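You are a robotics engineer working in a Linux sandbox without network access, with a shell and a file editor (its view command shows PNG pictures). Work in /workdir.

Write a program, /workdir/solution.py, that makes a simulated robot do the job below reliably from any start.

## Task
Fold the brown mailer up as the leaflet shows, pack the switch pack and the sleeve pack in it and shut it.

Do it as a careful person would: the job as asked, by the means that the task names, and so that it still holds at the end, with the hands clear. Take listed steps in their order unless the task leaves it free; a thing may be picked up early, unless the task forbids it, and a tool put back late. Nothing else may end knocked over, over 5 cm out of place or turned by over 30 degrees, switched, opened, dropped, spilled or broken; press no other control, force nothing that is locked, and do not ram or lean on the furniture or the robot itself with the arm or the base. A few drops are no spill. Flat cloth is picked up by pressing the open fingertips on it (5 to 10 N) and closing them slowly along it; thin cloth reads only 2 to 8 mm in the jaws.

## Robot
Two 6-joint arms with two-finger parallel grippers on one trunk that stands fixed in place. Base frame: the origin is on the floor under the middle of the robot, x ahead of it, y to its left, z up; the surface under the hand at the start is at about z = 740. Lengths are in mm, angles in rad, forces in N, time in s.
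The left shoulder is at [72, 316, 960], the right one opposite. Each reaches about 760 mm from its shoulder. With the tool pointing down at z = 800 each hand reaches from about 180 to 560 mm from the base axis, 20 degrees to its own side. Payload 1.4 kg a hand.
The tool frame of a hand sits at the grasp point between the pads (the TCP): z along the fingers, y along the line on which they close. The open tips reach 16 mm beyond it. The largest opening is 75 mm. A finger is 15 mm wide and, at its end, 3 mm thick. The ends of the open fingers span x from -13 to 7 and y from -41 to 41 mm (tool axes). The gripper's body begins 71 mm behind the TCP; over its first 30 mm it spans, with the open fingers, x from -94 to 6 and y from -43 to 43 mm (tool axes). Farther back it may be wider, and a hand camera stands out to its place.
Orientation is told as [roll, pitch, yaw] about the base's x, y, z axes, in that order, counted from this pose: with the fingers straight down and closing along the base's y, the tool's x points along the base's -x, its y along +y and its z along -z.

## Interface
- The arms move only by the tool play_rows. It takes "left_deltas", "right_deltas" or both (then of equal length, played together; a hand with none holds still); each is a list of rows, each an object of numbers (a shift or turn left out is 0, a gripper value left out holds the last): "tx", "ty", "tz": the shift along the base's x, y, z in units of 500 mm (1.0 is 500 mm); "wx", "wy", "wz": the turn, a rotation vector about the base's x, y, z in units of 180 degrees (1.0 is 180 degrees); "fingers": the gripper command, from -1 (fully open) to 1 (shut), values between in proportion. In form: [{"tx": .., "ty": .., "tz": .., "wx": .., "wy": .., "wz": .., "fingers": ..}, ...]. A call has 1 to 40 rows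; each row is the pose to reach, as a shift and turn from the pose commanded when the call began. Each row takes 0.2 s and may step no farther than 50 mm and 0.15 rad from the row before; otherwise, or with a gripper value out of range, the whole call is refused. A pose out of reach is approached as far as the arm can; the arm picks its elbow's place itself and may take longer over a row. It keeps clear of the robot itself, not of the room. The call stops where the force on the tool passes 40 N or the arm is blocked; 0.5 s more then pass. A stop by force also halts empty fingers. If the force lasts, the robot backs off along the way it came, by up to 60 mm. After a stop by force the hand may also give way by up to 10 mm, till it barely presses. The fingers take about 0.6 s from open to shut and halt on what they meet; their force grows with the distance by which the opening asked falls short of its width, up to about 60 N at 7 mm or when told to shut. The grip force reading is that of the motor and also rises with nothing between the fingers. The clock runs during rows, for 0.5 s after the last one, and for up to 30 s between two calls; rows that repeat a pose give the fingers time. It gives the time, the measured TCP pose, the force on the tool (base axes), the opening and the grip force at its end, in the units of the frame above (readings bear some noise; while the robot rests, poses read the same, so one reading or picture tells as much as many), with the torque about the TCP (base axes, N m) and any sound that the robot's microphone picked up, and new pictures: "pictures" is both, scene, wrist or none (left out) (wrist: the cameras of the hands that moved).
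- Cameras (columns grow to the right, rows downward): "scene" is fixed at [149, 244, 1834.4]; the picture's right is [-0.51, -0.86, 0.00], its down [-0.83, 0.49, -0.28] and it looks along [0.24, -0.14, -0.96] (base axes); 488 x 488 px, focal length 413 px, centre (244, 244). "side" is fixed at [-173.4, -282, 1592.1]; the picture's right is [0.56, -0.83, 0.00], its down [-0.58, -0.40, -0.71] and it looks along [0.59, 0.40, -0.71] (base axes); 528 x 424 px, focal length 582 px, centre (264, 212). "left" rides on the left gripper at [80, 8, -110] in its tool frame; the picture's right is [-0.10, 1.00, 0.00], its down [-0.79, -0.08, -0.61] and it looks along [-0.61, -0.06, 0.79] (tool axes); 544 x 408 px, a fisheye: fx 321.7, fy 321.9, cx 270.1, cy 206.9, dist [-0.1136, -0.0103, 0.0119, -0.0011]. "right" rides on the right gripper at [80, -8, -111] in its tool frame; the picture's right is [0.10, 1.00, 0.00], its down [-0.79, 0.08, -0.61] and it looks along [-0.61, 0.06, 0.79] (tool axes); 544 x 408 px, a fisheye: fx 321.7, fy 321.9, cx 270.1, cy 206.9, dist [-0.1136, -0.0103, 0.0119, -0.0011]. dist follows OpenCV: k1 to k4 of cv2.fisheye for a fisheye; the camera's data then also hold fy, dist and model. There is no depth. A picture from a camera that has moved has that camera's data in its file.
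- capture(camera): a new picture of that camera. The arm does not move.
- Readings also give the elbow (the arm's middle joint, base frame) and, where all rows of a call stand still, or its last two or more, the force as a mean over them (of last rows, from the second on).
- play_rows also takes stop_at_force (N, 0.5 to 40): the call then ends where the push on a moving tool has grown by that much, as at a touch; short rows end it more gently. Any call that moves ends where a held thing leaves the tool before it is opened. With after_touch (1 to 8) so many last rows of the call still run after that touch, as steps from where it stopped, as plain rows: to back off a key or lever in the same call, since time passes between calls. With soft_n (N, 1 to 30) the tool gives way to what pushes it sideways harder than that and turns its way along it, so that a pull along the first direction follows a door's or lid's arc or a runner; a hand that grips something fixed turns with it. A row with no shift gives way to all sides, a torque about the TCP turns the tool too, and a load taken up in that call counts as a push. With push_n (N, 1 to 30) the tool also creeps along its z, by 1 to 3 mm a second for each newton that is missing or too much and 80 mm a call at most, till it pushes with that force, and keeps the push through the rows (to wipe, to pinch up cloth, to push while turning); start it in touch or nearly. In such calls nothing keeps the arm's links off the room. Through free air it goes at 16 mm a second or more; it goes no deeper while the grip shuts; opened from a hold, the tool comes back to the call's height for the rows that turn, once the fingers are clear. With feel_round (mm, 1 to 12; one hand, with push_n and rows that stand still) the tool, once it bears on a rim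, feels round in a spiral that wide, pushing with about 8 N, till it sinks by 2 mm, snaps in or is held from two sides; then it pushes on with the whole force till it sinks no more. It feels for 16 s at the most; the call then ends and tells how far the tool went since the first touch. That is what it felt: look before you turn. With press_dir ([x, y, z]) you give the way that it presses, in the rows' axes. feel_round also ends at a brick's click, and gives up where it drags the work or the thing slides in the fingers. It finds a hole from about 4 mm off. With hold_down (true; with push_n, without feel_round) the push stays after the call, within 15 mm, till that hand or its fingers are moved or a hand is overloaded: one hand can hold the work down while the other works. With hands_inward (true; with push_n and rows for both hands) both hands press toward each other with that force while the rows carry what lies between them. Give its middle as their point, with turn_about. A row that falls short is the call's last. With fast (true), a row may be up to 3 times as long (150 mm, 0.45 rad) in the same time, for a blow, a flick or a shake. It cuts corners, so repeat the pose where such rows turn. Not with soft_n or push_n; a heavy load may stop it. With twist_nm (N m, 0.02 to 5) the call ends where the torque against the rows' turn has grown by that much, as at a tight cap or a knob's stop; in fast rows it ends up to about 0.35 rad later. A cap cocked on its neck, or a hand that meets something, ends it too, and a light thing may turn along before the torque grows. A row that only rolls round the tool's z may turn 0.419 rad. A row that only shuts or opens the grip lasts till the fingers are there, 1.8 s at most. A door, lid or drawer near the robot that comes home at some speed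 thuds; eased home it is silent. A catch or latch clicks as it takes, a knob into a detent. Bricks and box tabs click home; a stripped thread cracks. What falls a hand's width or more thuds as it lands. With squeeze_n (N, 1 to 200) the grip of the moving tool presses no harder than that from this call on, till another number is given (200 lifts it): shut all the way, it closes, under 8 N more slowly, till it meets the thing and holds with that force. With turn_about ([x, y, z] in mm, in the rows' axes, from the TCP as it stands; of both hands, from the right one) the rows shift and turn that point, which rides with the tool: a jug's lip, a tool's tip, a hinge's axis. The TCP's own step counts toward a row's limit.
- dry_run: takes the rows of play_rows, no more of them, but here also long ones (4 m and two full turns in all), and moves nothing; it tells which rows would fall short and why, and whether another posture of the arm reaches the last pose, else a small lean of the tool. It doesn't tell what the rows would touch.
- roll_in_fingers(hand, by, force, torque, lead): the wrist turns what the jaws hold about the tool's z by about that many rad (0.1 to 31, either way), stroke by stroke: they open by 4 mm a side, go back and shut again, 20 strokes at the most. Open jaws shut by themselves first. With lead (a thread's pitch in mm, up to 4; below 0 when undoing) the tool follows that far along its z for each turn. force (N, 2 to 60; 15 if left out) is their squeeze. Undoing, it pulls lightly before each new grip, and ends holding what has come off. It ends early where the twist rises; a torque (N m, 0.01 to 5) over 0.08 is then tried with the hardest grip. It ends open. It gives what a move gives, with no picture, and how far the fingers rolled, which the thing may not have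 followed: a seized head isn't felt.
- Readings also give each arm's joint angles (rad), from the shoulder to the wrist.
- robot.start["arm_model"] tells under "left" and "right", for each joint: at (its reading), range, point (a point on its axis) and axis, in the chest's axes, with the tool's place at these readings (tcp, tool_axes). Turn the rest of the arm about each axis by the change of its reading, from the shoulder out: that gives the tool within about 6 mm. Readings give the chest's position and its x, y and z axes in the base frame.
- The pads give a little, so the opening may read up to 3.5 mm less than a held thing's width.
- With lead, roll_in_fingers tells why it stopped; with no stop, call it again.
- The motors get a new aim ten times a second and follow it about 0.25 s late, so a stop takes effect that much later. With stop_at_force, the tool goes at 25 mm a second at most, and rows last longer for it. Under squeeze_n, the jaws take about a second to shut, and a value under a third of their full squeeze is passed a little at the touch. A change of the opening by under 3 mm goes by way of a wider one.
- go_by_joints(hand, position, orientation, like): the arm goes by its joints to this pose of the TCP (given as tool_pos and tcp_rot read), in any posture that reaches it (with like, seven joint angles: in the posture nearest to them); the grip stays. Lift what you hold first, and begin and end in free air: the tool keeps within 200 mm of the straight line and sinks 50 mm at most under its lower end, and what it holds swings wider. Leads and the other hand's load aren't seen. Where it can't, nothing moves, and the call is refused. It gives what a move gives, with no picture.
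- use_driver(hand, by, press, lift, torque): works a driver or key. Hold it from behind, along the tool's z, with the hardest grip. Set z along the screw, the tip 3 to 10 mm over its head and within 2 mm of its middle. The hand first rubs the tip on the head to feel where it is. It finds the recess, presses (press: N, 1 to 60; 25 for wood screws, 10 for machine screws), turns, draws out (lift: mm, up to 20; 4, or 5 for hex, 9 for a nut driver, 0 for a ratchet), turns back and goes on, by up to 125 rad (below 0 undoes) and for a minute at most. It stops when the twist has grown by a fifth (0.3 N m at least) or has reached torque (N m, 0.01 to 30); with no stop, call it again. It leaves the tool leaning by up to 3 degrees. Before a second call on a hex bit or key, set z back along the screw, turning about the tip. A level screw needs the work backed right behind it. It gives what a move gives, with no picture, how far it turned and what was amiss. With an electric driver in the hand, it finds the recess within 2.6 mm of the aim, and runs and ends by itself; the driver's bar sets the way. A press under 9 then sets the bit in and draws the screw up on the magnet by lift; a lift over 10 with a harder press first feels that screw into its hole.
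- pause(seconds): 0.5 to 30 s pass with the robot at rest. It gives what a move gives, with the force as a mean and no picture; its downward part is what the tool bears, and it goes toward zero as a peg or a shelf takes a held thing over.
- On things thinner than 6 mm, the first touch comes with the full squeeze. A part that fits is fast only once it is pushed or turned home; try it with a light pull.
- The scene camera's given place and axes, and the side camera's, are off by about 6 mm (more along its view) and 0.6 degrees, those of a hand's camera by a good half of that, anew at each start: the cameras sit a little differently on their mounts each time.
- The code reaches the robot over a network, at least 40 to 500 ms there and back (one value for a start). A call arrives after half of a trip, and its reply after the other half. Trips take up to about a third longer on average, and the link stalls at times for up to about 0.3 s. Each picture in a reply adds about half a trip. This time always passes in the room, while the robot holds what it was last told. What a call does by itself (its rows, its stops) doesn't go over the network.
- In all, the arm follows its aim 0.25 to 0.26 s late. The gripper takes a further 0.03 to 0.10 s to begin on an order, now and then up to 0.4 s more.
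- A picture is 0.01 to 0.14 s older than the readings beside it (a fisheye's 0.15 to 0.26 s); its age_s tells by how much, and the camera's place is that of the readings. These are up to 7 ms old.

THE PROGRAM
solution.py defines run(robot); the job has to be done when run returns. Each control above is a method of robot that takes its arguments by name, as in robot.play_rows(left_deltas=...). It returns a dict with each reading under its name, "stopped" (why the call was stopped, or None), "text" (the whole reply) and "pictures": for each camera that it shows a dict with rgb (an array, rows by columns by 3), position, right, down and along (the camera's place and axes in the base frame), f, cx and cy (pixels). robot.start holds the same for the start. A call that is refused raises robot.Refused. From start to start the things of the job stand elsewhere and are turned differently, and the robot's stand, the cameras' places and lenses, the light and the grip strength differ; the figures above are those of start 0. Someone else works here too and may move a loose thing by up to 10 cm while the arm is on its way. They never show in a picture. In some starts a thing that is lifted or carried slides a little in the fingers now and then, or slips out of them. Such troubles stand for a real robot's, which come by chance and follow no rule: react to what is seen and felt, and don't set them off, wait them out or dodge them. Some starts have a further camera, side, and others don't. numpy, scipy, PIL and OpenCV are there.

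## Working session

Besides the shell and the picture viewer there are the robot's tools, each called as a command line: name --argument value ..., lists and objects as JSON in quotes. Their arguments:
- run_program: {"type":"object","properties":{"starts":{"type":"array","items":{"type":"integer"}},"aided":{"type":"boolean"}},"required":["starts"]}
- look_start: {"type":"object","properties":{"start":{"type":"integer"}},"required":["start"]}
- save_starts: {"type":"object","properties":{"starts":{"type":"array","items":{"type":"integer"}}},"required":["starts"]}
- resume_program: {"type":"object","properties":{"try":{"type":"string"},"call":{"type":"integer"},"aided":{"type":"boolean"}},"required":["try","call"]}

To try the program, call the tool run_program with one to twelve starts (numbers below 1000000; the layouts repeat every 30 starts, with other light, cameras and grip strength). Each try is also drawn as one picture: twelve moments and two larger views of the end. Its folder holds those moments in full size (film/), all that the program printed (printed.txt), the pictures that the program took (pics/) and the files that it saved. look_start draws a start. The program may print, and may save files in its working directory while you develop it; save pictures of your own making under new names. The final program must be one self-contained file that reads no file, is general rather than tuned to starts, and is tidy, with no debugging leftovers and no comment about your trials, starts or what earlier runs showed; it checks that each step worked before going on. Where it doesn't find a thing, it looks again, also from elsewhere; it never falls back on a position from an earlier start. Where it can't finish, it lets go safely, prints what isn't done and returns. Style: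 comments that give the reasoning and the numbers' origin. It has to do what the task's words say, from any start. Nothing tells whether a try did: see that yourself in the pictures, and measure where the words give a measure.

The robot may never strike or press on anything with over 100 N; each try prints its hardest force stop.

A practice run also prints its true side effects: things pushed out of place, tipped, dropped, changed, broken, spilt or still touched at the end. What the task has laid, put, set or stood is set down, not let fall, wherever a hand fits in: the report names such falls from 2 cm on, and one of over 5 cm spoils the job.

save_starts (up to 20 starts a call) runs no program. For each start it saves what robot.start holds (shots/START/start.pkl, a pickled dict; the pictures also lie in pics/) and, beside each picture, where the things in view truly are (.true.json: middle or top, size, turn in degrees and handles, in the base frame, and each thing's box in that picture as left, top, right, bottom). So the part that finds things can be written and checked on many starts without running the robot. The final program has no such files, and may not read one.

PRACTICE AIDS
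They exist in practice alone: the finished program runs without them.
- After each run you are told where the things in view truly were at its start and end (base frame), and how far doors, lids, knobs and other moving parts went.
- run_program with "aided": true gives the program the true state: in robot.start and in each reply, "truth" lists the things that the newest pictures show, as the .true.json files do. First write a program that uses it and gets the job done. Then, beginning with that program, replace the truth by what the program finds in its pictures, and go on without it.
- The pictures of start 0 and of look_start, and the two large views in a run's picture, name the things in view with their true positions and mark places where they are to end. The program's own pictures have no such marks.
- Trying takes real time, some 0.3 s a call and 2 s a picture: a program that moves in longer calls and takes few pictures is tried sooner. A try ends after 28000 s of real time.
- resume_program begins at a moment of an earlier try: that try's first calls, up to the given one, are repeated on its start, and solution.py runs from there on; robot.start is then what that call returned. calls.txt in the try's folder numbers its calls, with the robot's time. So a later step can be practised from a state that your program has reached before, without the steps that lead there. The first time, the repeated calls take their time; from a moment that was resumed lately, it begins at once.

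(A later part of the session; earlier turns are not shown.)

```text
truly, at the start (base frame, mm): brown mailer middle [389.0, 71.0, 742.0], turned -83.0 degrees; switch pack middle [399.0, -279.0, 749.0], turned -32.0 degrees; brown mailer inside top [393.0, 71.0, 743.0], turned -83.0 degrees; sleeve pack middle [617.0, 483.0, 748.0], turned -118.0 degrees; rusty switch middle [410.0, -600.0, 744.0], turned -85.0 degrees; scrap tray middle [505.0, -490.0, 754.0], turned -90.0 degrees; brown mailer left inner wall middle [366.0, 260.0, 742.0], turned to -0.0 degrees (shut 90.0, open 0.0); switch lead middle [555.0, -587.0, 742.0]; brown mailer left wall top middle [370.0, 227.0, 742.0], turned to -0.0 degrees (shut 90.0, open 0.0); bright switch middle [550.0, -625.0, 744.0], turned -96.0 degrees; brown mailer right inner wall middle [412.0, -119.0, 742.0], turned to -0.0 degrees (shut 90.0, open 0.0); brown mailer left front ear middle [290.0, 174.0, 742.0], turned to -0.0 degrees (shut 90.0, open 0.0); brown mailer left outer wall middle [374.0, 194.0, 742.0], turned to -0.0 degrees (shut 90.0, open 0.0); brown mailer right wall top middle [408.0, -86.0, 742.0], turned to -0.0 degrees (shut 90.0, open 0.0); brown mailer right front ear middle [318.0, -54.0, 742.0], turned to -0.0 degrees (shut 90.0, open 0.0); brown mailer right outer wall middle [404.0, -52.0, 742.0], turned to -0.0 degrees (shut 90.0, open 0.0)
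truly, at the end (base frame, mm): brown mailer middle [431.0, -5.0, 741.0], turned -97.0 degrees; switch pack middle [429.0, -5.0, 752.0], turned 84.0 degrees; brown mailer inside top [435.0, -5.0, 743.0], turned -97.0 degrees; sleeve pack middle [429.0, -6.0, 769.0], turned 83.0 degrees; rusty switch middle [410.0, -600.0, 744.0], turned -85.0 degrees; scrap tray middle [505.0, -490.0, 754.0], turned -90.0 degrees; brown mailer right wall top middle [421.0, -95.0, 803.0], turned to 88.7 degrees (shut 90.0, open 0.0); brown mailer right outer wall middle [420.0, -98.0, 772.0], turned to 89.5 degrees (shut 90.0, open 0.0); brown mailer right inner wall middle [421.0, -91.0, 773.0], turned to 90.6 degrees (shut 90.0, open 0.0); switch lead middle [555.0, -587.0, 742.0]; brown mailer right lid wing middle [422.0, -86.0, 778.0], turned to 90.2 degrees (shut 90.0, open 0.0); brown mailer left front ear middle [410.0, 88.0, 771.0], turned to 89.5 degrees (shut 90.0, open 0.0); brown mailer left wall top middle [442.0, 85.0, 803.0], turned to 89.4 degrees (shut 90.0, open 0.0); brown mailer right back ear middle [451.0, -98.0, 770.0], turned to 89.5 degrees (shut 90.0, open 0.0); brown mailer left outer wall middle [442.0, 88.0, 772.0], turned to 89.5 degrees (shut 90.0, open 0.0); bright switch middle [550.0, -625.0, 744.0], turned -96.0 degrees
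truly, parts that move: brown mailer left inner wall turns from 90 (shut) to 0 (open) degrees: -0 at the start, -0.1 to 110.1 on the way, 90 at the end; brown mailer left wall top turns from 90 (shut) to 0 (open) degrees: -0 at the start, -0.9 to 98.4 on the way, 89.4 at the end; brown mailer right inner wall turns from 90 (shut) to 0 (open) degrees: -0 at the start, -0 to 108.5 on the way, 90.6 at the end; brown mailer left front ear turns from 90 (shut) to 0 (open) degrees: -0 at the start, -24.7 to 154.1 on the way, 89.5 at the end; brown mailer left outer wall turns from 90 (shut) to 0 (open) degrees: -0 at the start, -1 to 90.3 on the way, 89.5 at the end; brown mailer right wall top turns from 90 (shut) to 0 (open) degrees: -0 at the start, -1.2 to 98.5 on the way, 88.7 at the end; brown mailer right front ear turns from 90 (shut) to 0 (open) degrees: -0 at the start, -28.7 to 151.8 on the way, 89.5 at the end; brown mailer right outer wall turns from 90 (shut) to 0 (open) degrees: -0 at the start, -7.7 to 90.4 on the way, 89.5 at the end
The mailer is folded, packed and shut.

start 124: the program ran to its end; ended at 1201 s after 451 calls; force stops 0; side effects: none; picture: runs/092_start124/film.png
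truly, at the start (base frame, mm): brown mailer middle [432.0, 13.0, 742.0], turned -140.0 degrees; switch pack middle [452.0, -385.0, 749.0], turned -118.0 degrees; brown mailer inside top [434.0, 10.0, 743.0], turned -140.0 degrees; sleeve pack middle [316.0, 304.0, 748.0], turned 176.0 degrees; brown mailer right inner wall middle [285.0, -109.0, 742.0], turned to -0.0 degrees (shut 90.0, open 0.0); brown mailer right wall top middle [310.0, -88.0, 742.0], turned to -0.0 degrees (shut 90.0, open 0.0); brown mailer right outer wall middle [336.0, -66.0, 742.0], turned to -0.0 degrees (shut 90.0, open 0.0); brown mailer right back ear middle [398.0, -127.0, 742.0], turned to -0.0 degrees (shut 90.0, open 0.0); brown mailer front wall middle [376.0, 79.0, 742.0], turned to -0.0 degrees (shut 90.0, open 0.0); brown mailer left front ear middle [465.0, 152.0, 742.0], turned to -0.0 degrees (shut 90.0, open 0.0); brown mailer right front ear middle [289.0, 5.0, 742.0], turned to -0.0 degrees (shut 90.0, open 0.0); brown mailer right lid wing middle [462.0, -187.0, 742.0], turned to -0.0 degrees (shut 90.0, open 0.0); brown mailer left outer wall middle [527.0, 92.0, 742.0], turned to -0.0 degrees (shut 90.0, open 0.0); brown mailer back wall middle [487.0, -54.0, 742.0], turned to -0.0 degrees (shut 90.0, open 0.0); brown mailer left wall top middle [553.0, 113.0, 742.0], turned to -0.0 degrees (shut 90.0, open 0.0); brown mailer left inner wall middle [579.0, 135.0, 742.0], turned to -0.0 degrees (shut 90.0, open 0.0)
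truly, at the end (base frame, mm): brown mailer middle [408.0, -10.0, 741.0], turned -94.0 degrees; switch pack middle [406.0, -9.0, 752.0], turned -95.0 degrees; brown mailer inside top [412.0, -10.0, 743.0], turned -94.0 degrees; sleeve pack middle [408.0, -10.0, 769.0], turned 86.0 degrees; scrap tray middle [455.0, -640.0, 754.0], turned -90.0 degrees; brown mailer right wall top middle [401.0, -100.0, 803.0], turned to 87.0 degrees (shut 90.0, open 0.0); brown mailer right front ear middle [370.0, -97.0, 771.0], turned to 89.5 degrees (shut 90.0, open 0.0); brown mailer right outer wall middle [401.0, -103.0, 772.0], turned to 89.5 degrees (shut 90.0, open 0.0); brown mailer right inner wall middle [402.0, -96.0, 773.0], turned to 92.3 degrees (shut 90.0, open 0.0); brown mailer right lid wing middle [403.0, -91.0, 778.0], turned to 91.4 degrees (shut 90.0, open 0.0); brown mailer left wall top middle [415.0, 80.0, 803.0], turned to 86.1 degrees (shut 90.0, open 0.0); brown mailer left front ear middle [383.0, 82.0, 771.0], turned to 89.5 degrees (shut 90.0, open 0.0); brown mailer right back ear middle [432.0, -102.0, 770.0], turned to 89.5 degrees (shut 90.0, open 0.0); brown mailer left outer wall middle [415.0, 83.0, 772.0], turned to 89.6 degrees (shut 90.0, open 0.0); brown mailer left inner wall middle [414.0, 76.0, 773.0], turned to 93.2 degrees (shut 90.0, open 0.0); brown mailer left lid wing middle [415.0, 71.0, 778.0], turned to 91.6 degrees (shut 90.0, open 0.0)
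truly, parts that move: brown mailer right inner wall turns from 90 (shut) to 0 (open) degrees: -0 at the start, -0.2 to 111.5 on the way, 92.3 at the end; brown mailer right wall top turns from 90 (shut) to 0 (open) degrees: -0 at the start, -0.9 to 98.6 on the way, 87 at the end; brown mailer right outer wall turns from 90 (shut) to 0 (open) degrees: -0 at the start, -8.3 to 90.4 on the way, 89.5 at the end; brown mailer right back ear turns from 90 (shut) to 0 (open) degrees: -0 at the start, -25.8 to 144.6 on the way, 89.5 at the end; brown mailer front wall turns from 90 (shut) to 0 (open) degrees: -0 at the start, -0 to 147.9 on the way, 89.1 at the end; brown mailer left front ear turns from 90 (shut) to 0 (open) degrees: -0 at the start, -24.4 to 157.3 on the way, 89.5 at the end; brown mailer right front ear turns from 90 (shut) to 0 (open) degrees: -0 at the start, -28.4 to 154.4 on the way, 89.5 at the end; brown mailer right lid wing turns from 90 (shut) to 0 (open) degrees: -0 at the start, -0 to 153.5 on the way, 91.4 at the end
The mailer is folded, packed and shut.

start 125: the program ran to its end; ended at 1387 s after 567 calls; force stops 1, the hardest at 40 N; side effects: none; picture: runs/092_start125/film.png
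truly, at the start (base frame, mm): brown mailer middle [339.0, 155.0, 742.0], turned 155.0 degrees; switch pack middle [345.0, -269.0, 749.0], turned 38.0 degrees; brown mailer inside top [338.0, 152.0, 743.0], turned 155.0 degrees; sleeve pack middle [466.0, 333.0, 748.0], turned -130.0 degrees; brown mailer lid middle [267.0, -1.0, 742.0], turned to -0.0 degrees (shut 90.0, open 0.0); brown mailer tuck flap middle [233.0, -76.0, 742.0], turned to 0.0 degrees (shut 90.0, open 0.0); brown mailer left lid wing middle [362.0, -45.0, 742.0], turned to -0.0 degrees (shut 90.0, open 0.0); brown mailer back wall middle [303.0, 76.0, 742.0], turned to -0.1 degrees (shut 90.0, open 0.0); brown mailer right lid wing middle [172.0, 42.0, 742.0], turned to -0.0 degrees (shut 90.0, open 0.0); brown mailer left back ear middle [408.0, 30.0, 742.0], turned to -0.0 degrees (shut 90.0, open 0.0); brown mailer right back ear middle [199.0, 126.0, 742.0], turned to -0.0 degrees (shut 90.0, open 0.0); brown mailer front wall middle [376.0, 234.0, 742.0], turned to -0.0 degrees (shut 90.0, open 0.0); brown mailer right front ear middle [271.0, 281.0, 742.0], turned to 0.0 degrees (shut 90.0, open 0.0); brown mailer right outer wall middle [227.0, 207.0, 742.0], turned to -0.0 degrees (shut 90.0, open 0.0); brown mailer left outer wall middle [452.0, 104.0, 742.0], turned to -0.0 degrees (shut 90.0, open 0.0); brown mailer right wall top middle [196.0, 221.0, 742.0], turned to -0.0 degrees (shut 90.0, open 0.0)
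truly, at the end (base frame, mm): brown mailer middle [441.0, 3.0, 741.0], turned -97.0 degrees; switch pack middle [440.0, 3.0, 752.0], turned 82.0 degrees; brown mailer inside top [445.0, 2.0, 743.0], turned -97.0 degrees; sleeve pack middle [440.0, 6.0, 769.0], turned 82.0 degrees; scrap tray middle [405.0, -590.0, 754.0], turned -90.0 degrees; rusty switch middle [310.0, -700.0, 744.0], turned -85.0 degrees; brown mailer left front ear middle [421.0, 96.0, 771.0], turned to 89.5 degrees (shut 90.0, open 0.0); switch lead middle [455.0, -687.0, 742.0]; brown mailer left wall top middle [453.0, 92.0, 803.0], turned to 85.2 degrees (shut 90.0, open 0.0); brown mailer right wall top middle [429.0, -87.0, 803.0], turned to 84.5 degrees (shut 90.0, open 0.0); brown mailer left outer wall middle [453.0, 96.0, 772.0], turned to 89.6 degrees (shut 90.0, open 0.0); brown mailer left inner wall middle [452.0, 89.0, 773.0], turned to 94.1 degrees (shut 90.0, open 0.0); brown mailer right front ear middle [397.0, -82.0, 771.0], turned to 89.5 degrees (shut 90.0, open 0.0); brown mailer left lid wing middle [452.0, 84.0, 778.0], turned to 90.4 degrees (shut 90.0, open 0.0); brown mailer right outer wall middle [429.0, -90.0, 772.0], turned to 89.6 degrees (shut 90.0, open 0.0); brown mailer right inner wall middle [430.0, -83.0, 773.0], turned to 94.8 degrees (shut 90.0, open 0.0)
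truly, parts that move: brown mailer lid turns from 90 (shut) to 0 (open) degrees: -0 at the start, -19.8 to 91.3 on the way, 91.3 at the end; brown mailer tuck flap turns from 90 (shut) to 0 (open) degrees: 0 at the start, -3.1 to 115.9 on the way, 88.3 at the end; brown mailer left lid wing turns from 90 (shut) to 0 (open) degrees: -0 at the start, -40.6 to 151.4 on the way, 90.4 at the end; brown mailer back wall turns from 90 (shut) to 0 (open) degrees: -0.1 at the start, -0.1 to 147 on the way, 91.1 at the end; brown mailer right lid wing turns from 90 (shut) to 0 (open) degrees: -0 at the start, -0 to 151.8 on the way, 90.4 at the end; brown mailer left back ear turns from 90 (shut) to 0 (open) degrees: -0 at the start, -22.4 to 143 on the way, 89.5 at the end; brown mailer right back ear turns from 90 (shut) to 0 (open) degrees: -0 at the start, -25.9 to 142.9 on the way, 89.5 at the end; brown mailer front wall turns from 90 (shut) to 0 (open) degrees: -0 at the start, -0 to 147.8 on the way, 89 at the end
fold the right side wall: the flap does not come up
fold the left side wall: the flap does not come up
The mailer is folded, packed and shut.

start 126: the program ran to its end; ended at 1213 s after 441 calls; force stops 0; side effects: none; picture: runs/092_start126/film.png
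truly, at the start (base frame, mm): brown mailer middle [483.0, 35.0, 742.0], turned -38.0 degrees; switch pack middle [423.0, -254.0, 749.0], turned 81.0 degrees; brown mailer inside top [486.0, 38.0, 743.0], turned -38.0 degrees; sleeve pack middle [446.0, 407.0, 748.0], turned -13.0 degrees; brown mailer left inner wall middle [333.0, 153.0, 742.0], turned to -0.0 degrees (shut 90.0, open 0.0); brown mailer left wall top middle [359.0, 132.0, 742.0], turned to -0.0 degrees (shut 90.0, open 0.0); brown mailer left outer wall middle [386.0, 111.0, 742.0], turned to -0.0 degrees (shut 90.0, open 0.0); brown mailer left back ear middle [446.0, 173.0, 742.0], turned to -0.0 degrees (shut 90.0, open 0.0); brown mailer front wall middle [430.0, -34.0, 742.0], turned to -0.0 degrees (shut 90.0, open 0.0); brown mailer left front ear middle [340.0, 38.0, 742.0], turned to -0.0 degrees (shut 90.0, open 0.0); brown mailer left lid wing middle [508.0, 235.0, 742.0], turned to -0.0 degrees (shut 90.0, open 0.0); brown mailer back wall middle [537.0, 103.0, 742.0], turned to -0.0 degrees (shut 90.0, open 0.0); brown mailer right front ear middle [521.0, -104.0, 742.0], turned to -0.0 degrees (shut 90.0, open 0.0); brown mailer lid middle [590.0, 170.0, 742.0], turned to 0.0 degrees (shut 90.0, open 0.0); brown mailer right outer wall middle [581.0, -42.0, 742.0], turned to -0.0 degrees (shut 90.0, open 0.0); brown mailer right wall top middle [607.0, -63.0, 742.0], turned to -0.0 degrees (shut 90.0, open 0.0)
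truly, at the end (base frame, mm): brown mailer middle [424.0, -4.0, 741.0], turned -91.0 degrees; switch pack middle [425.0, -7.0, 752.0], turned -92.0 degrees; sleeve pack middle [420.0, -7.0, 769.0], turned -92.0 degrees; scrap tray middle [455.0, -590.0, 754.0], turned -90.0 degrees; rusty switch middle [360.0, -700.0, 744.0], turned -85.0 degrees; brown mailer right wall top middle [422.0, -94.0, 803.0], turned to 84.1 degrees (shut 90.0, open 0.0); brown mailer left wall top middle [426.0, 86.0, 803.0], turned to 86.9 degrees (shut 90.0, open 0.0); brown mailer left front ear middle [394.0, 87.0, 771.0], turned to 89.5 degrees (shut 90.0, open 0.0); brown mailer right outer wall middle [422.0, -97.0, 772.0], turned to 89.6 degrees (shut 90.0, open 0.0); brown mailer left outer wall middle [426.0, 90.0, 772.0], turned to 89.5 degrees (shut 90.0, open 0.0); brown mailer right inner wall middle [422.0, -90.0, 773.0], turned to 95.2 degrees (shut 90.0, open 0.0); brown mailer left inner wall middle [426.0, 83.0, 773.0], turned to 92.4 degrees (shut 90.0, open 0.0); brown mailer right lid wing middle [423.0, -86.0, 778.0], turned to 90.4 degrees (shut 90.0, open 0.0); brown mailer left lid wing middle [426.0, 78.0, 778.0], turned to 90.9 degrees (shut 90.0, open 0.0); brown mailer right back ear middle [453.0, -95.0, 770.0], turned to 89.5 degrees (shut 90.0, open 0.0); brown mailer left back ear middle [457.0, 86.0, 770.0], turned to 89.5 degrees (shut 90.0, open 0.0)
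truly, parts that move: brown mailer left inner wall turns from 90 (shut) to 0 (open) degrees: -0 at the start, -0.1 to 111.6 on the way, 92.4 at the end; brown mailer left wall top turns from 90 (shut) to 0 (open) degrees: -0 at the start, -0.8 to 98.2 on the way, 86.9 at the end; brown mailer left outer wall turns from 90 (shut) to 0 (open) degrees: -0 at the start, -0.1 to 90.1 on the way, 89.5 at the end; brown mailer left back ear turns from 90 (shut) to 0 (open) degrees: -0 at the start, -23 to 143.5 on the way, 89.5 at the end; brown mailer front wall turns from 90 (shut) to 0 (open) degrees: -0 at the start, -0 to 148.1 on the way, 89.1 at the end; brown mailer left front ear turns from 90 (shut) to 0 (open) degrees: -0 at the start, -25 to 156.7 on the way, 89.5 at the end; brown mailer left lid wing turns from 90 (shut) to 0 (open) degrees: -0 at the start, -36 to 152.3 on the way, 90.9 at the end; brown mailer back wall turns from 90 (shut) to 0 (open) degrees: -0 at the start, -0.1 to 146.9 on the way, 91 at the end
The mailer is folded, packed and shut.

start 127: the program ran to its end; ended at 1143 s after 442 calls; force stops 0; side effects: none; picture: runs/092_start127/film.png
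truly, at the start (base frame, mm): brown mailer middle [353.0, -45.0, 742.0], turned -119.0 degrees; switch pack middle [373.0, -377.0, 749.0], turned -31.0 degrees; brown mailer inside top [357.0, -47.0, 743.0], turned -119.0 degrees; sleeve pack middle [332.0, 332.0, 748.0], turned -18.0 degrees; brown mailer right outer wall middle [294.0, -154.0, 742.0], turned to -0.0 degrees (shut 90.0, open 0.0); brown mailer right wall top middle [278.0, -184.0, 742.0], turned to -0.0 degrees (shut 90.0, open 0.0); brown mailer right inner wall middle [262.0, -213.0, 742.0], turned to -0.0 degrees (shut 90.0, open 0.0); brown mailer front wall middle [277.0, -4.0, 742.0], turned to -0.0 degrees (shut 90.0, open 0.0); brown mailer right front ear middle [223.0, -105.0, 742.0], turned to -0.0 degrees (shut 90.0, open 0.0); brown mailer right back ear middle [373.0, -187.0, 742.0], turned to -0.0 degrees (shut 90.0, open 0.0); brown mailer left front ear middle [333.0, 97.0, 742.0], turned to -0.0 degrees (shut 90.0, open 0.0); brown mailer back wall middle [430.0, -87.0, 742.0], turned to -0.0 degrees (shut 90.0, open 0.0); brown mailer left outer wall middle [413.0, 64.0, 742.0], turned to -0.0 degrees (shut 90.0, open 0.0); brown mailer right lid wing middle [455.0, -220.0, 742.0], turned to -0.0 degrees (shut 90.0, open 0.0); brown mailer left wall top middle [429.0, 93.0, 742.0], turned to -0.0 degrees (shut 90.0, open 0.0); brown mailer left inner wall middle [445.0, 123.0, 742.0], turned to -0.0 degrees (shut 90.0, open 0.0)
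truly, at the end (base frame, mm): brown mailer middle [410.0, 5.0, 741.0], turned -90.0 degrees; brown mailer inside top [414.0, 5.0, 743.0], turned -90.0 degrees; sleeve pack middle [407.0, 5.0, 769.0], turned -90.0 degrees; scrap tray middle [405.0, -540.0, 754.0], turned -90.0 degrees; rusty switch middle [310.0, -650.0, 744.0], turned -85.0 degrees; switch lead middle [455.0, -637.0, 742.0]; bright switch middle [450.0, -675.0, 744.0], turned -96.0 degrees; brown mailer left wall top middle [410.0, 95.0, 803.0], turned to 90.3 degrees (shut 90.0, open 0.0); brown mailer right wall top middle [410.0, -86.0, 803.0], turned to 89.9 degrees (shut 90.0, open 0.0); brown mailer left front ear middle [378.0, 95.0, 771.0], turned to 89.5 degrees (shut 90.0, open 0.0); brown mailer right front ear middle [378.0, -86.0, 771.0], turned to 89.5 degrees (shut 90.0, open 0.0); brown mailer left outer wall middle [410.0, 98.0, 772.0], turned to 89.5 degrees (shut 90.0, open 0.0); brown mailer right outer wall middle [410.0, -89.0, 772.0], turned to 89.5 degrees (shut 90.0, open 0.0); brown mailer left inner wall middle [410.0, 91.0, 772.0], turned to 89.1 degrees (shut 90.0, open 0.0); brown mailer right inner wall middle [410.0, -82.0, 773.0], turned to 89.4 degrees (shut 90.0, open 0.0); brown mailer left lid wing middle [410.0, 86.0, 778.0], turned to 92.4 degrees (shut 90.0, open 0.0)
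truly, parts that move: brown mailer right outer wall turns from 90 (shut) to 0 (open) degrees: -0 at the start, -8.9 to 90.2 on the way, 89.5 at the end; brown mailer right wall top turns from 90 (shut) to 0 (open) degrees: -0 at the start, -1.1 to 98.2 on the way, 89.9 at the end; brown mailer right inner wall turns from 90 (shut) to 0 (open) degrees: -0 at the start, -0.5 to 111.5 on the way, 89.4 at the end; brown mailer front wall turns from 90 (shut) to 0 (open) degrees: -0 at the start, -0.1 to 148 on the way, 89.1 at the end; brown mailer right front ear turns from 90 (shut) to 0 (open) degrees: -0 at the start, -29.1 to 146.2 on the way, 89.5 at the end; brown mailer right back ear turns from 90 (shut) to 0 (open) degrees: -0 at the start, -24.8 to 147.1 on the way, 89.5 at the end; brown mailer left front ear turns from 90 (shut) to 0 (open) degrees: -0 at the start, -24.6 to 155.1 on the way, 89.5 at the end; brown mailer back wall turns from 90 (shut) to 0 (open) degrees: -0 at the start, -0.1 to 146.6 on the way, 91.1 at the end
The mailer is folded, packed and shut.

start 128: the program ran to its end; ended at 1126 s after 428 calls; force stops 0; side effects: none; picture: runs/092_start128/film.png
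truly, at the start (base frame, mm): brown mailer middle [454.0, -96.0, 742.0], turned -45.0 degrees; switch pack middle [377.0, -462.0, 749.0], turned 162.0 degrees; brown mailer inside top [457.0, -93.0, 743.0], turned -45.0 degrees; sleeve pack middle [627.0, 268.0, 748.0], turned 15.0 degrees; brown mailer front wall middle [392.0, -157.0, 742.0], turned to -0.0 degrees (shut 90.0, open 0.0); brown mailer right front ear middle [474.0, -238.0, 742.0], turned to -0.0 degrees (shut 90.0, open 0.0); brown mailer left front ear middle [312.0, -75.0, 742.0], turned to -0.0 degrees (shut 90.0, open 0.0); brown mailer right outer wall middle [541.0, -184.0, 742.0], turned to -0.0 degrees (shut 90.0, open 0.0); brown mailer left outer wall middle [366.0, -8.0, 742.0], turned to -0.0 degrees (shut 90.0, open 0.0); brown mailer right wall top middle [565.0, -208.0, 742.0], turned to -0.0 degrees (shut 90.0, open 0.0); brown mailer left wall top middle [342.0, 16.0, 742.0], turned to -0.0 degrees (shut 90.0, open 0.0); brown mailer right inner wall middle [589.0, -232.0, 742.0], turned to -0.0 degrees (shut 90.0, open 0.0); brown mailer left inner wall middle [319.0, 39.0, 742.0], turned to -0.0 degrees (shut 90.0, open 0.0); brown mailer back wall middle [516.0, -35.0, 742.0], turned to -0.0 degrees (shut 90.0, open 0.0); brown mailer right back ear middle [596.0, -117.0, 742.0], turned to -0.0 degrees (shut 90.0, open 0.0); brown mailer left back ear middle [433.0, 46.0, 742.0], turned to -0.0 degrees (shut 90.0, open 0.0)
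truly, at the end (base frame, mm): brown mailer middle [409.0, 1.0, 741.0], turned -92.0 degrees; switch pack middle [409.0, -1.0, 752.0], turned -92.0 degrees; brown mailer inside top [413.0, 1.0, 743.0], turned -92.0 degrees; sleeve pack middle [407.0, 0.0, 769.0], turned -92.0 degrees; brown mailer right wall top middle [406.0, -89.0, 803.0], turned to 84.7 degrees (shut 90.0, open 0.0); brown mailer left wall top middle [411.0, 91.0, 803.0], turned to 89.4 degrees (shut 90.0, open 0.0); brown mailer right front ear middle [374.0, -88.0, 771.0], turned to 89.5 degrees (shut 90.0, open 0.0); scrap tray middle [505.0, -640.0, 754.0], turned -90.0 degrees; brown mailer left front ear middle [379.0, 92.0, 771.0], turned to 89.5 degrees (shut 90.0, open 0.0); brown mailer right outer wall middle [406.0, -92.0, 772.0], turned to 89.6 degrees (shut 90.0, open 0.0); brown mailer left outer wall middle [411.0, 95.0, 772.0], turned to 89.5 degrees (shut 90.0, open 0.0); brown mailer right inner wall middle [406.0, -85.0, 773.0], turned to 94.6 degrees (shut 90.0, open 0.0); brown mailer right lid wing middle [407.0, -80.0, 778.0], turned to 91.5 degrees (shut 90.0, open 0.0); brown mailer left inner wall middle [411.0, 87.0, 773.0], turned to 89.9 degrees (shut 90.0, open 0.0); brown mailer left lid wing middle [412.0, 82.0, 778.0], turned to 93.4 degrees (shut 90.0, open 0.0); brown mailer right back ear middle [437.0, -90.0, 770.0], turned to 89.5 degrees (shut 90.0, open 0.0)
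truly, parts that move: brown mailer front wall turns from 90 (shut) to 0 (open) degrees: -0 at the start, -0 to 148 on the way, 89.1 at the end; brown mailer right front ear turns from 90 (shut) to 0 (open) degrees: -0 at the start, -28.9 to 155.1 on the way, 89.5 at the end; brown mailer left front ear turns from 90 (shut) to 0 (open) degrees: -0 at the start, -24.5 to 155.3 on the way, 89.5 at the end; brown mailer right outer wall turns from 90 (shut) to 0 (open) degrees: -0 at the start, -8.2 to 90.3 on the way, 89.6 at the end; brown mailer left outer wall turns from 90 (shut) to 0 (open) degrees: -0 at the start, -0.5 to 90.4 on the way, 89.5 at the end; brown mailer right wall top turns from 90 (shut) to 0 (open) degrees: -0 at the start, -0.9 to 98.4 on the way, 84.7 at the end; brown mailer left wall top turns from 90 (shut) to 0 (open) degrees: -0 at the start, -0.9 to 98.1 on the way, 89.4 at the end; brown mailer right inner wall turns from 90 (shut) to 0 (open) degrees: -0 at the start, -0 to 111.4 on the way, 94.6 at the end
The mailer is folded, packed and shut.

start 117: the program ran to its end; ended at 1124 s after 392 calls; force stops 0; side effects: none; picture: runs/092_start117/film.png
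truly, at the start (base frame, mm): brown mailer middle [428.0, 16.0, 741.0], turned -82.0 degrees; switch pack middle [496.0, -431.0, 749.0], turned -174.0 degrees; brown mailer inside top [432.0, 16.0, 743.0], turned -82.0 degrees; sleeve pack middle [553.0, 394.0, 748.0], turned 31.0 degrees; scrap tray middle [505.0, -590.0, 754.0], turned -90.0 degrees; rusty switch middle [410.0, -700.0, 744.0], turned -85.0 degrees; switch lead middle [555.0, -687.0, 742.0]; bright switch middle [550.0, -725.0, 744.0], turned -96.0 degrees; brown mailer left inner wall middle [401.0, 205.0, 741.0], turned to 0.0 degrees (shut 90.0, open 0.0); brown mailer left wall top middle [406.0, 172.0, 741.0], turned to 0.0 degrees (shut 90.0, open 0.0); brown mailer left front ear middle [327.0, 117.0, 741.0], turned to -0.0 degrees (shut 90.0, open 0.0); brown mailer right inner wall middle [455.0, -173.0, 741.0], turned to 0.0 degrees (shut 90.0, open 0.0); brown mailer left outer wall middle [411.0, 139.0, 741.0], turned to -0.0 degrees (shut 90.0, open 0.0); brown mailer right wall top middle [451.0, -140.0, 741.0], turned to 0.0 degrees (shut 90.0, open 0.0)
truly, at the end (base frame, mm): brown mailer middle [413.0, 3.0, 741.0], turned -91.0 degrees; switch pack middle [411.0, 6.0, 752.0], turned -91.0 degrees; sleeve pack middle [411.0, 4.0, 769.0], turned -90.0 degrees; scrap tray middle [505.0, -590.0, 754.0], turned -90.0 degrees; brown mailer right wall top middle [412.0, -87.0, 803.0], turned to 87.0 degrees (shut 90.0, open 0.0); brown mailer left wall top middle [414.0, 94.0, 803.0], turned to 87.5 degrees (shut 90.0, open 0.0); rusty switch middle [410.0, -700.0, 744.0], turned -85.0 degrees; brown mailer left front ear middle [382.0, 94.0, 771.0], turned to 89.5 degrees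 (shut 90.0, open 0.0); brown mailer right outer wall middle [412.0, -90.0, 772.0], turned to 89.5 degrees (shut 90.0, open 0.0); brown mailer left outer wall middle [414.0, 97.0, 772.0], turned to 89.5 degrees (shut 90.0, open 0.0); brown mailer right inner wall middle [412.0, -83.0, 773.0], turned to 92.3 degrees (shut 90.0, open 0.0); brown mailer left inner wall middle [414.0, 90.0, 773.0], turned to 91.9 degrees (shut 90.0, open 0.0); brown mailer left lid wing middle [415.0, 85.0, 778.0], turned to 91.2 degrees (shut 90.0, open 0.0); brown mailer left back ear middle [445.0, 93.0, 770.0], turned to 89.5 degrees (shut 90.0, open 0.0); switch lead middle [555.0, -687.0, 742.0]; brown mailer front wall middle [356.0, 4.0, 772.0], turned to 89.1 degrees (shut 90.0, open 0.0)
truly, parts that move: brown mailer left inner wall turns from 90 (shut) to 0 (open) degrees: 0 at the start, 0 to 111 on the way, 91.9 at the end; brown mailer left wall top turns from 90 (shut) to 0 (open) degrees: 0 at the start, -1 to 99 on the way, 87.5 at the end; brown mailer left front ear turns from 90 (shut) to 0 (open) degrees: -0 at the start, -25 to 156.6 on the way, 89.5 at the end; brown mailer right inner wall turns from 90 (shut) to 0 (open) degrees: 0 at the start, -0.1 to 109.7 on the way, 92.3 at the end; brown mailer left outer wall turns from 90 (shut) to 0 (open) degrees: -0 at the start, -0.1 to 90.3 on the way, 89.5 at the end; brown mailer right wall top turns from 90 (shut) to 0 (open) degrees: 0 at the start, -0.9 to 98.6 on the way, 87 at the end; brown mailer back wall turns from 90 (shut) to 0 (open) degrees: -0 at the start, -0.1 to 146.4 on the way, 91.1 at the end; brown mailer right back ear turns from 90 (shut) to 0 (open) degrees: 0 at the start, -24.2 to 146.3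 on the way, 89.5 at the end
The mailer is folded, packed and shut.

start 118: the program ran to its end; ended at 1318 s after 476 calls; force stops 0; side effects: none; picture: runs/092_start118/film.png
truly, at the start (base frame, mm): brown mailer middle [381.0, 109.0, 742.0], turned -104.0 degrees; switch pack middle [457.0, -226.0, 749.0], turned 153.0 degrees; brown mailer inside top [385.0, 108.0, 743.0], turned -104.0 degrees; sleeve pack middle [548.0, 391.0, 748.0], turned -72.0 degrees; scrap tray middle [455.0, -490.0, 754.0], turned -90.0 degrees; brown mailer left front ear middle [325.0, 241.0, 742.0], turned to -0.0 degrees (shut 90.0, open 0.0); rusty switch middle [360.0, -600.0, 744.0], turned -85.0 degrees; brown mailer left outer wall middle [411.0, 229.0, 742.0], turned to -0.0 degrees (shut 90.0, open 0.0); brown mailer left wall top middle [419.0, 262.0, 742.0], turned to -0.0 degrees (shut 90.0, open 0.0); brown mailer front wall middle [297.0, 129.0, 742.0], turned to -0.0 degrees (shut 90.0, open 0.0); brown mailer left inner wall middle [426.0, 294.0, 742.0], turned to -0.0 degrees (shut 90.0, open 0.0); switch lead middle [505.0, -587.0, 742.0]; brown mailer left back ear middle [492.0, 200.0, 742.0], turned to -0.0 degrees (shut 90.0, open 0.0); bright switch middle [500.0, -625.0, 744.0], turned -96.0 degrees; brown mailer back wall middle [466.0, 88.0, 742.0], turned to -0.0 degrees (shut 90.0, open 0.0); brown mailer right front ear middle [270.0, 18.0, 742.0], turned to -0.0 degrees (shut 90.0, open 0.0)
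truly, at the end (base frame, mm): brown mailer middle [429.0, 3.0, 741.0], turned -94.0 degrees; switch pack middle [426.0, 2.0, 752.0], turned -95.0 degrees; brown mailer inside top [433.0, 2.0, 743.0], turned -94.0 degrees; sleeve pack middle [426.0, 4.0, 769.0], turned 86.0 degrees; scrap tray middle [455.0, -490.0, 754.0], turned -90.0 degrees; rusty switch middle [360.0, -600.0, 744.0], turned -85.0 degrees; switch lead middle [505.0, -587.0, 742.0]; brown mailer left front ear middle [404.0, 95.0, 771.0], turned to 89.5 degrees (shut 90.0, open 0.0); brown mailer left wall top middle [436.0, 93.0, 802.0], turned to 91.0 degrees (shut 90.0, open 0.0); brown mailer right wall top middle [422.0, -87.0, 803.0], turned to 89.2 degrees (shut 90.0, open 0.0); brown mailer right front ear middle [390.0, -85.0, 771.0], turned to 89.5 degrees (shut 90.0, open 0.0); brown mailer left outer wall middle [436.0, 96.0, 772.0], turned to 89.5 degrees (shut 90.0, open 0.0); brown mailer right outer wall middle [422.0, -91.0, 772.0], turned to 89.5 degrees (shut 90.0, open 0.0); brown mailer left inner wall middle [436.0, 89.0, 772.0], turned to 88.4 degrees (shut 90.0, open 0.0); brown mailer right inner wall middle [423.0, -83.0, 773.0], turned to 90.1 degrees (shut 90.0, open 0.0); brown mailer left lid wing middle [436.0, 84.0, 778.0], turned to 91.0 degrees (shut 90.0, open 0.0)
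truly, parts that move: brown mailer left front ear turns from 90 (shut) to 0 (open) degrees: -0 at the start, -24.6 to 161.6 on the way, 89.5 at the end; brown mailer left outer wall turns from 90 (shut) to 0 (open) degrees: -0 at the start, -0.4 to 90 on the way, 89.5 at the end; brown mailer left wall top turns from 90 (shut) to 0 (open) degrees: -0 at the start, -0.9 to 97.9 on the way, 91 at the end; brown mailer front wall turns from 90 (shut) to 0 (open) degrees: -0 at the start, -0.1 to 148 on the way, 88.4 at the end; brown mailer left inner wall turns from 90 (shut) to 0 (open) degrees: -0 at the start, -0 to 105 on the way, 88.4 at the end; brown mailer left back ear turns from 90 (shut) to 0 (open) degrees: -0 at the start, -22.8 to 142.2 on the way, 89.5 at the end; brown mailer back wall turns from 90 (shut) to 0 (open) degrees: -0 at the start, -0.1 to 147 on the way, 91.1 at the end; brown mailer right front ear turns from 90 (shut) to 0 (open) degrees: -0 at the start, -28.7 to 156.4 on the way, 89.5 at the end
pack the sleeve pack: the left hand can't take the sleeve pack as it lies
The mailer is folded, packed and shut.

start 119: the program ran to its end; ended at 908 s after 350 calls; force stops 0; side effects: none; picture: runs/092_start119/film.png
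truly, at the start (base frame, mm): brown mailer middle [354.0, 57.0, 741.0], turned -83.0 degrees; switch pack middle [413.0, -296.0, 749.0], turned -151.0 degrees; brown mailer inside top [358.0, 58.0, 743.0], turned -83.0 degrees; sleeve pack middle [442.0, 360.0, 748.0], turned -74.0 degrees; brown mailer left outer wall middle [339.0, 180.0, 741.0], turned to -0.0 degrees (shut 90.0, open 0.0); brown mailer right front ear middle [284.0, -68.0, 741.0], turned to -0.0 degrees (shut 90.0, open 0.0); brown mailer left wall top middle [334.0, 214.0, 741.0], turned to 0.0 degrees (shut 90.0, open 0.0); brown mailer right outer wall middle [370.0, -66.0, 741.0], turned to -0.0 degrees (shut 90.0, open 0.0); brown mailer right wall top middle [374.0, -99.0, 741.0], turned to 0.0 degrees (shut 90.0, open 0.0); brown mailer left back ear middle [425.0, 182.0, 741.0], turned to 0.0 degrees (shut 90.0, open 0.0); brown mailer right inner wall middle [379.0, -132.0, 741.0], turned to 0.0 degrees (shut 90.0, open 0.0); brown mailer left inner wall middle [330.0, 247.0, 741.0], turned to 0.0 degrees (shut 90.0, open 0.0); brown mailer left front ear middle [255.0, 160.0, 741.0], turned to -0.0 degrees (shut 90.0, open 0.0); brown mailer back wall middle [441.0, 68.0, 741.0], turned to -0.0 degrees (shut 90.0, open 0.0); brown mailer front wall middle [268.0, 46.0, 741.0], turned to 0.0 degrees (shut 90.0, open 0.0); brown mailer right back ear middle [454.0, -46.0, 741.0], turned to 0.0 degrees (shut 90.0, open 0.0)
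truly, at the end (base frame, mm): brown mailer middle [408.0, -8.0, 741.0], turned -88.0 degrees; switch pack middle [414.0, -377.0, 749.0], turned 179.0 degrees; brown mailer inside top [412.0, -8.0, 743.0], turned -88.0 degrees; sleeve pack middle [444.0, 412.0, 748.0], turned -80.0 degrees; scrap tray middle [455.0, -540.0, 754.0], turned -90.0 degrees; brown mailer left inner wall middle [402.0, 183.0, 742.0], turned to 0.0 degrees (shut 90.0, open 0.0); rusty switch middle [360.0, -650.0, 744.0], turned -85.0 degrees; brown mailer right wall top middle [413.0, -139.0, 793.0], turned to 32.7 degrees (shut 90.0, open 0.0); brown mailer left wall top middle [403.0, 150.0, 742.0], turned to -0.1 degrees (shut 90.0, open 0.0); brown mailer right inner wall middle [412.0, -112.0, 808.0], turned to 72.6 degrees (shut 90.0, open 0.0); brown mailer right outer wall middle [412.0, -120.0, 766.0], turned to 51.5 degrees (shut 90.0, open 0.0); brown mailer right lid wing middle [469.0, -108.0, 858.0], turned to 23.0 degrees (shut 90.0, open 0.0); brown mailer right front ear middle [379.0, -100.0, 771.0], turned to 85.8 degrees (shut 90.0, open 0.0); brown mailer left outer wall middle [404.0, 116.0, 742.0], turned to 0.2 degrees (shut 90.0, open 0.0); brown mailer left lid wing middle [477.0, 98.0, 857.0], turned to -16.1 degrees (shut 90.0, open 0.0); switch lead middle [505.0, -637.0, 742.0]
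truly, parts that move: brown mailer left outer wall turns from 90 (shut) to 0 (open) degrees: -0 at the start, -0.1 to 4.1 on the way, 0.2 at the end; brown mailer right front ear turns from 90 (shut) to 0 (open) degrees: -0 at the start, -29.4 to 141.1 on the way, 85.8 at the end; brown mailer left wall top turns from 90 (shut) to 0 (open) degrees: 0 at the start, -0.9 to 1.2 on the way, -0.1 at the end; brown mailer right outer wall turns from 90 (shut) to 0 (open) degrees: -0 at the start, -8.9 to 90.5 on the way, 51.5 at the end; brown mailer right wall top turns from 90 (shut) to 0 (open) degrees: 0 at the start, -1.1 to 60.7 on the way, 32.7 at the end; brown mailer left back ear turns from 90 (shut) to 0 (open) degrees: 0 at the start, -20.9 to 144.2 on the way, 85.9 at the end; brown mailer right inner wall turns from 90 (shut) to 0 (open) degrees: 0 at the start, -0.1 to 122.4 on the way, 72.6 at the end; brown mailer left inner wall turns from 90 (shut) to 0 (open) degrees: 0 at the start, 0 to 1.1 on the way, 0 at the end
fold the right ears: an ear still stands out
fold the right side wall: the side wall is 21.8 mm thick
fold the right side wall: the side wall springs open
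fold the right side wall: the side wall springs open
fold the right side wall: the side wall springs open
Not done: fold the right side wall; fold the left side wall; pack the switch pack; pack the sleeve pack; fold the tuck flap; fold the left wing; fold the right wing; crease the lid; shut the lid
```

```bash
cd /workdir; ls; ls runs | tail -15; cmp solution.py dev/final_a.py && echo same; ls runs/092_start119; cat runs/092_start119/printed.txt | head -50
```

```text
__pycache__
dev
pics
runs
shots
solution.py
src
start0
089_start85
090_start85
091_start85
092_start117
092_start118
092_start119
092_start120
092_start121
092_start122
092_start123
092_start124
092_start125
092_start126
092_start127
092_start128
same
calls.txt
film
film.png
pics
printed.txt
solution.py
fold the right ears: an ear still stands out
fold the right side wall: the side wall is 21.8 mm thick
fold the right side wall: the side wall springs open
fold the right side wall: the side wall springs open
fold the right side wall: the side wall springs open
Not done: fold the right side wall; fold the left side wall; pack the switch pack; pack the sleeve pack; fold the tuck flap; fold the left wing; fold the right wing; crease the lid; shut the lid
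```

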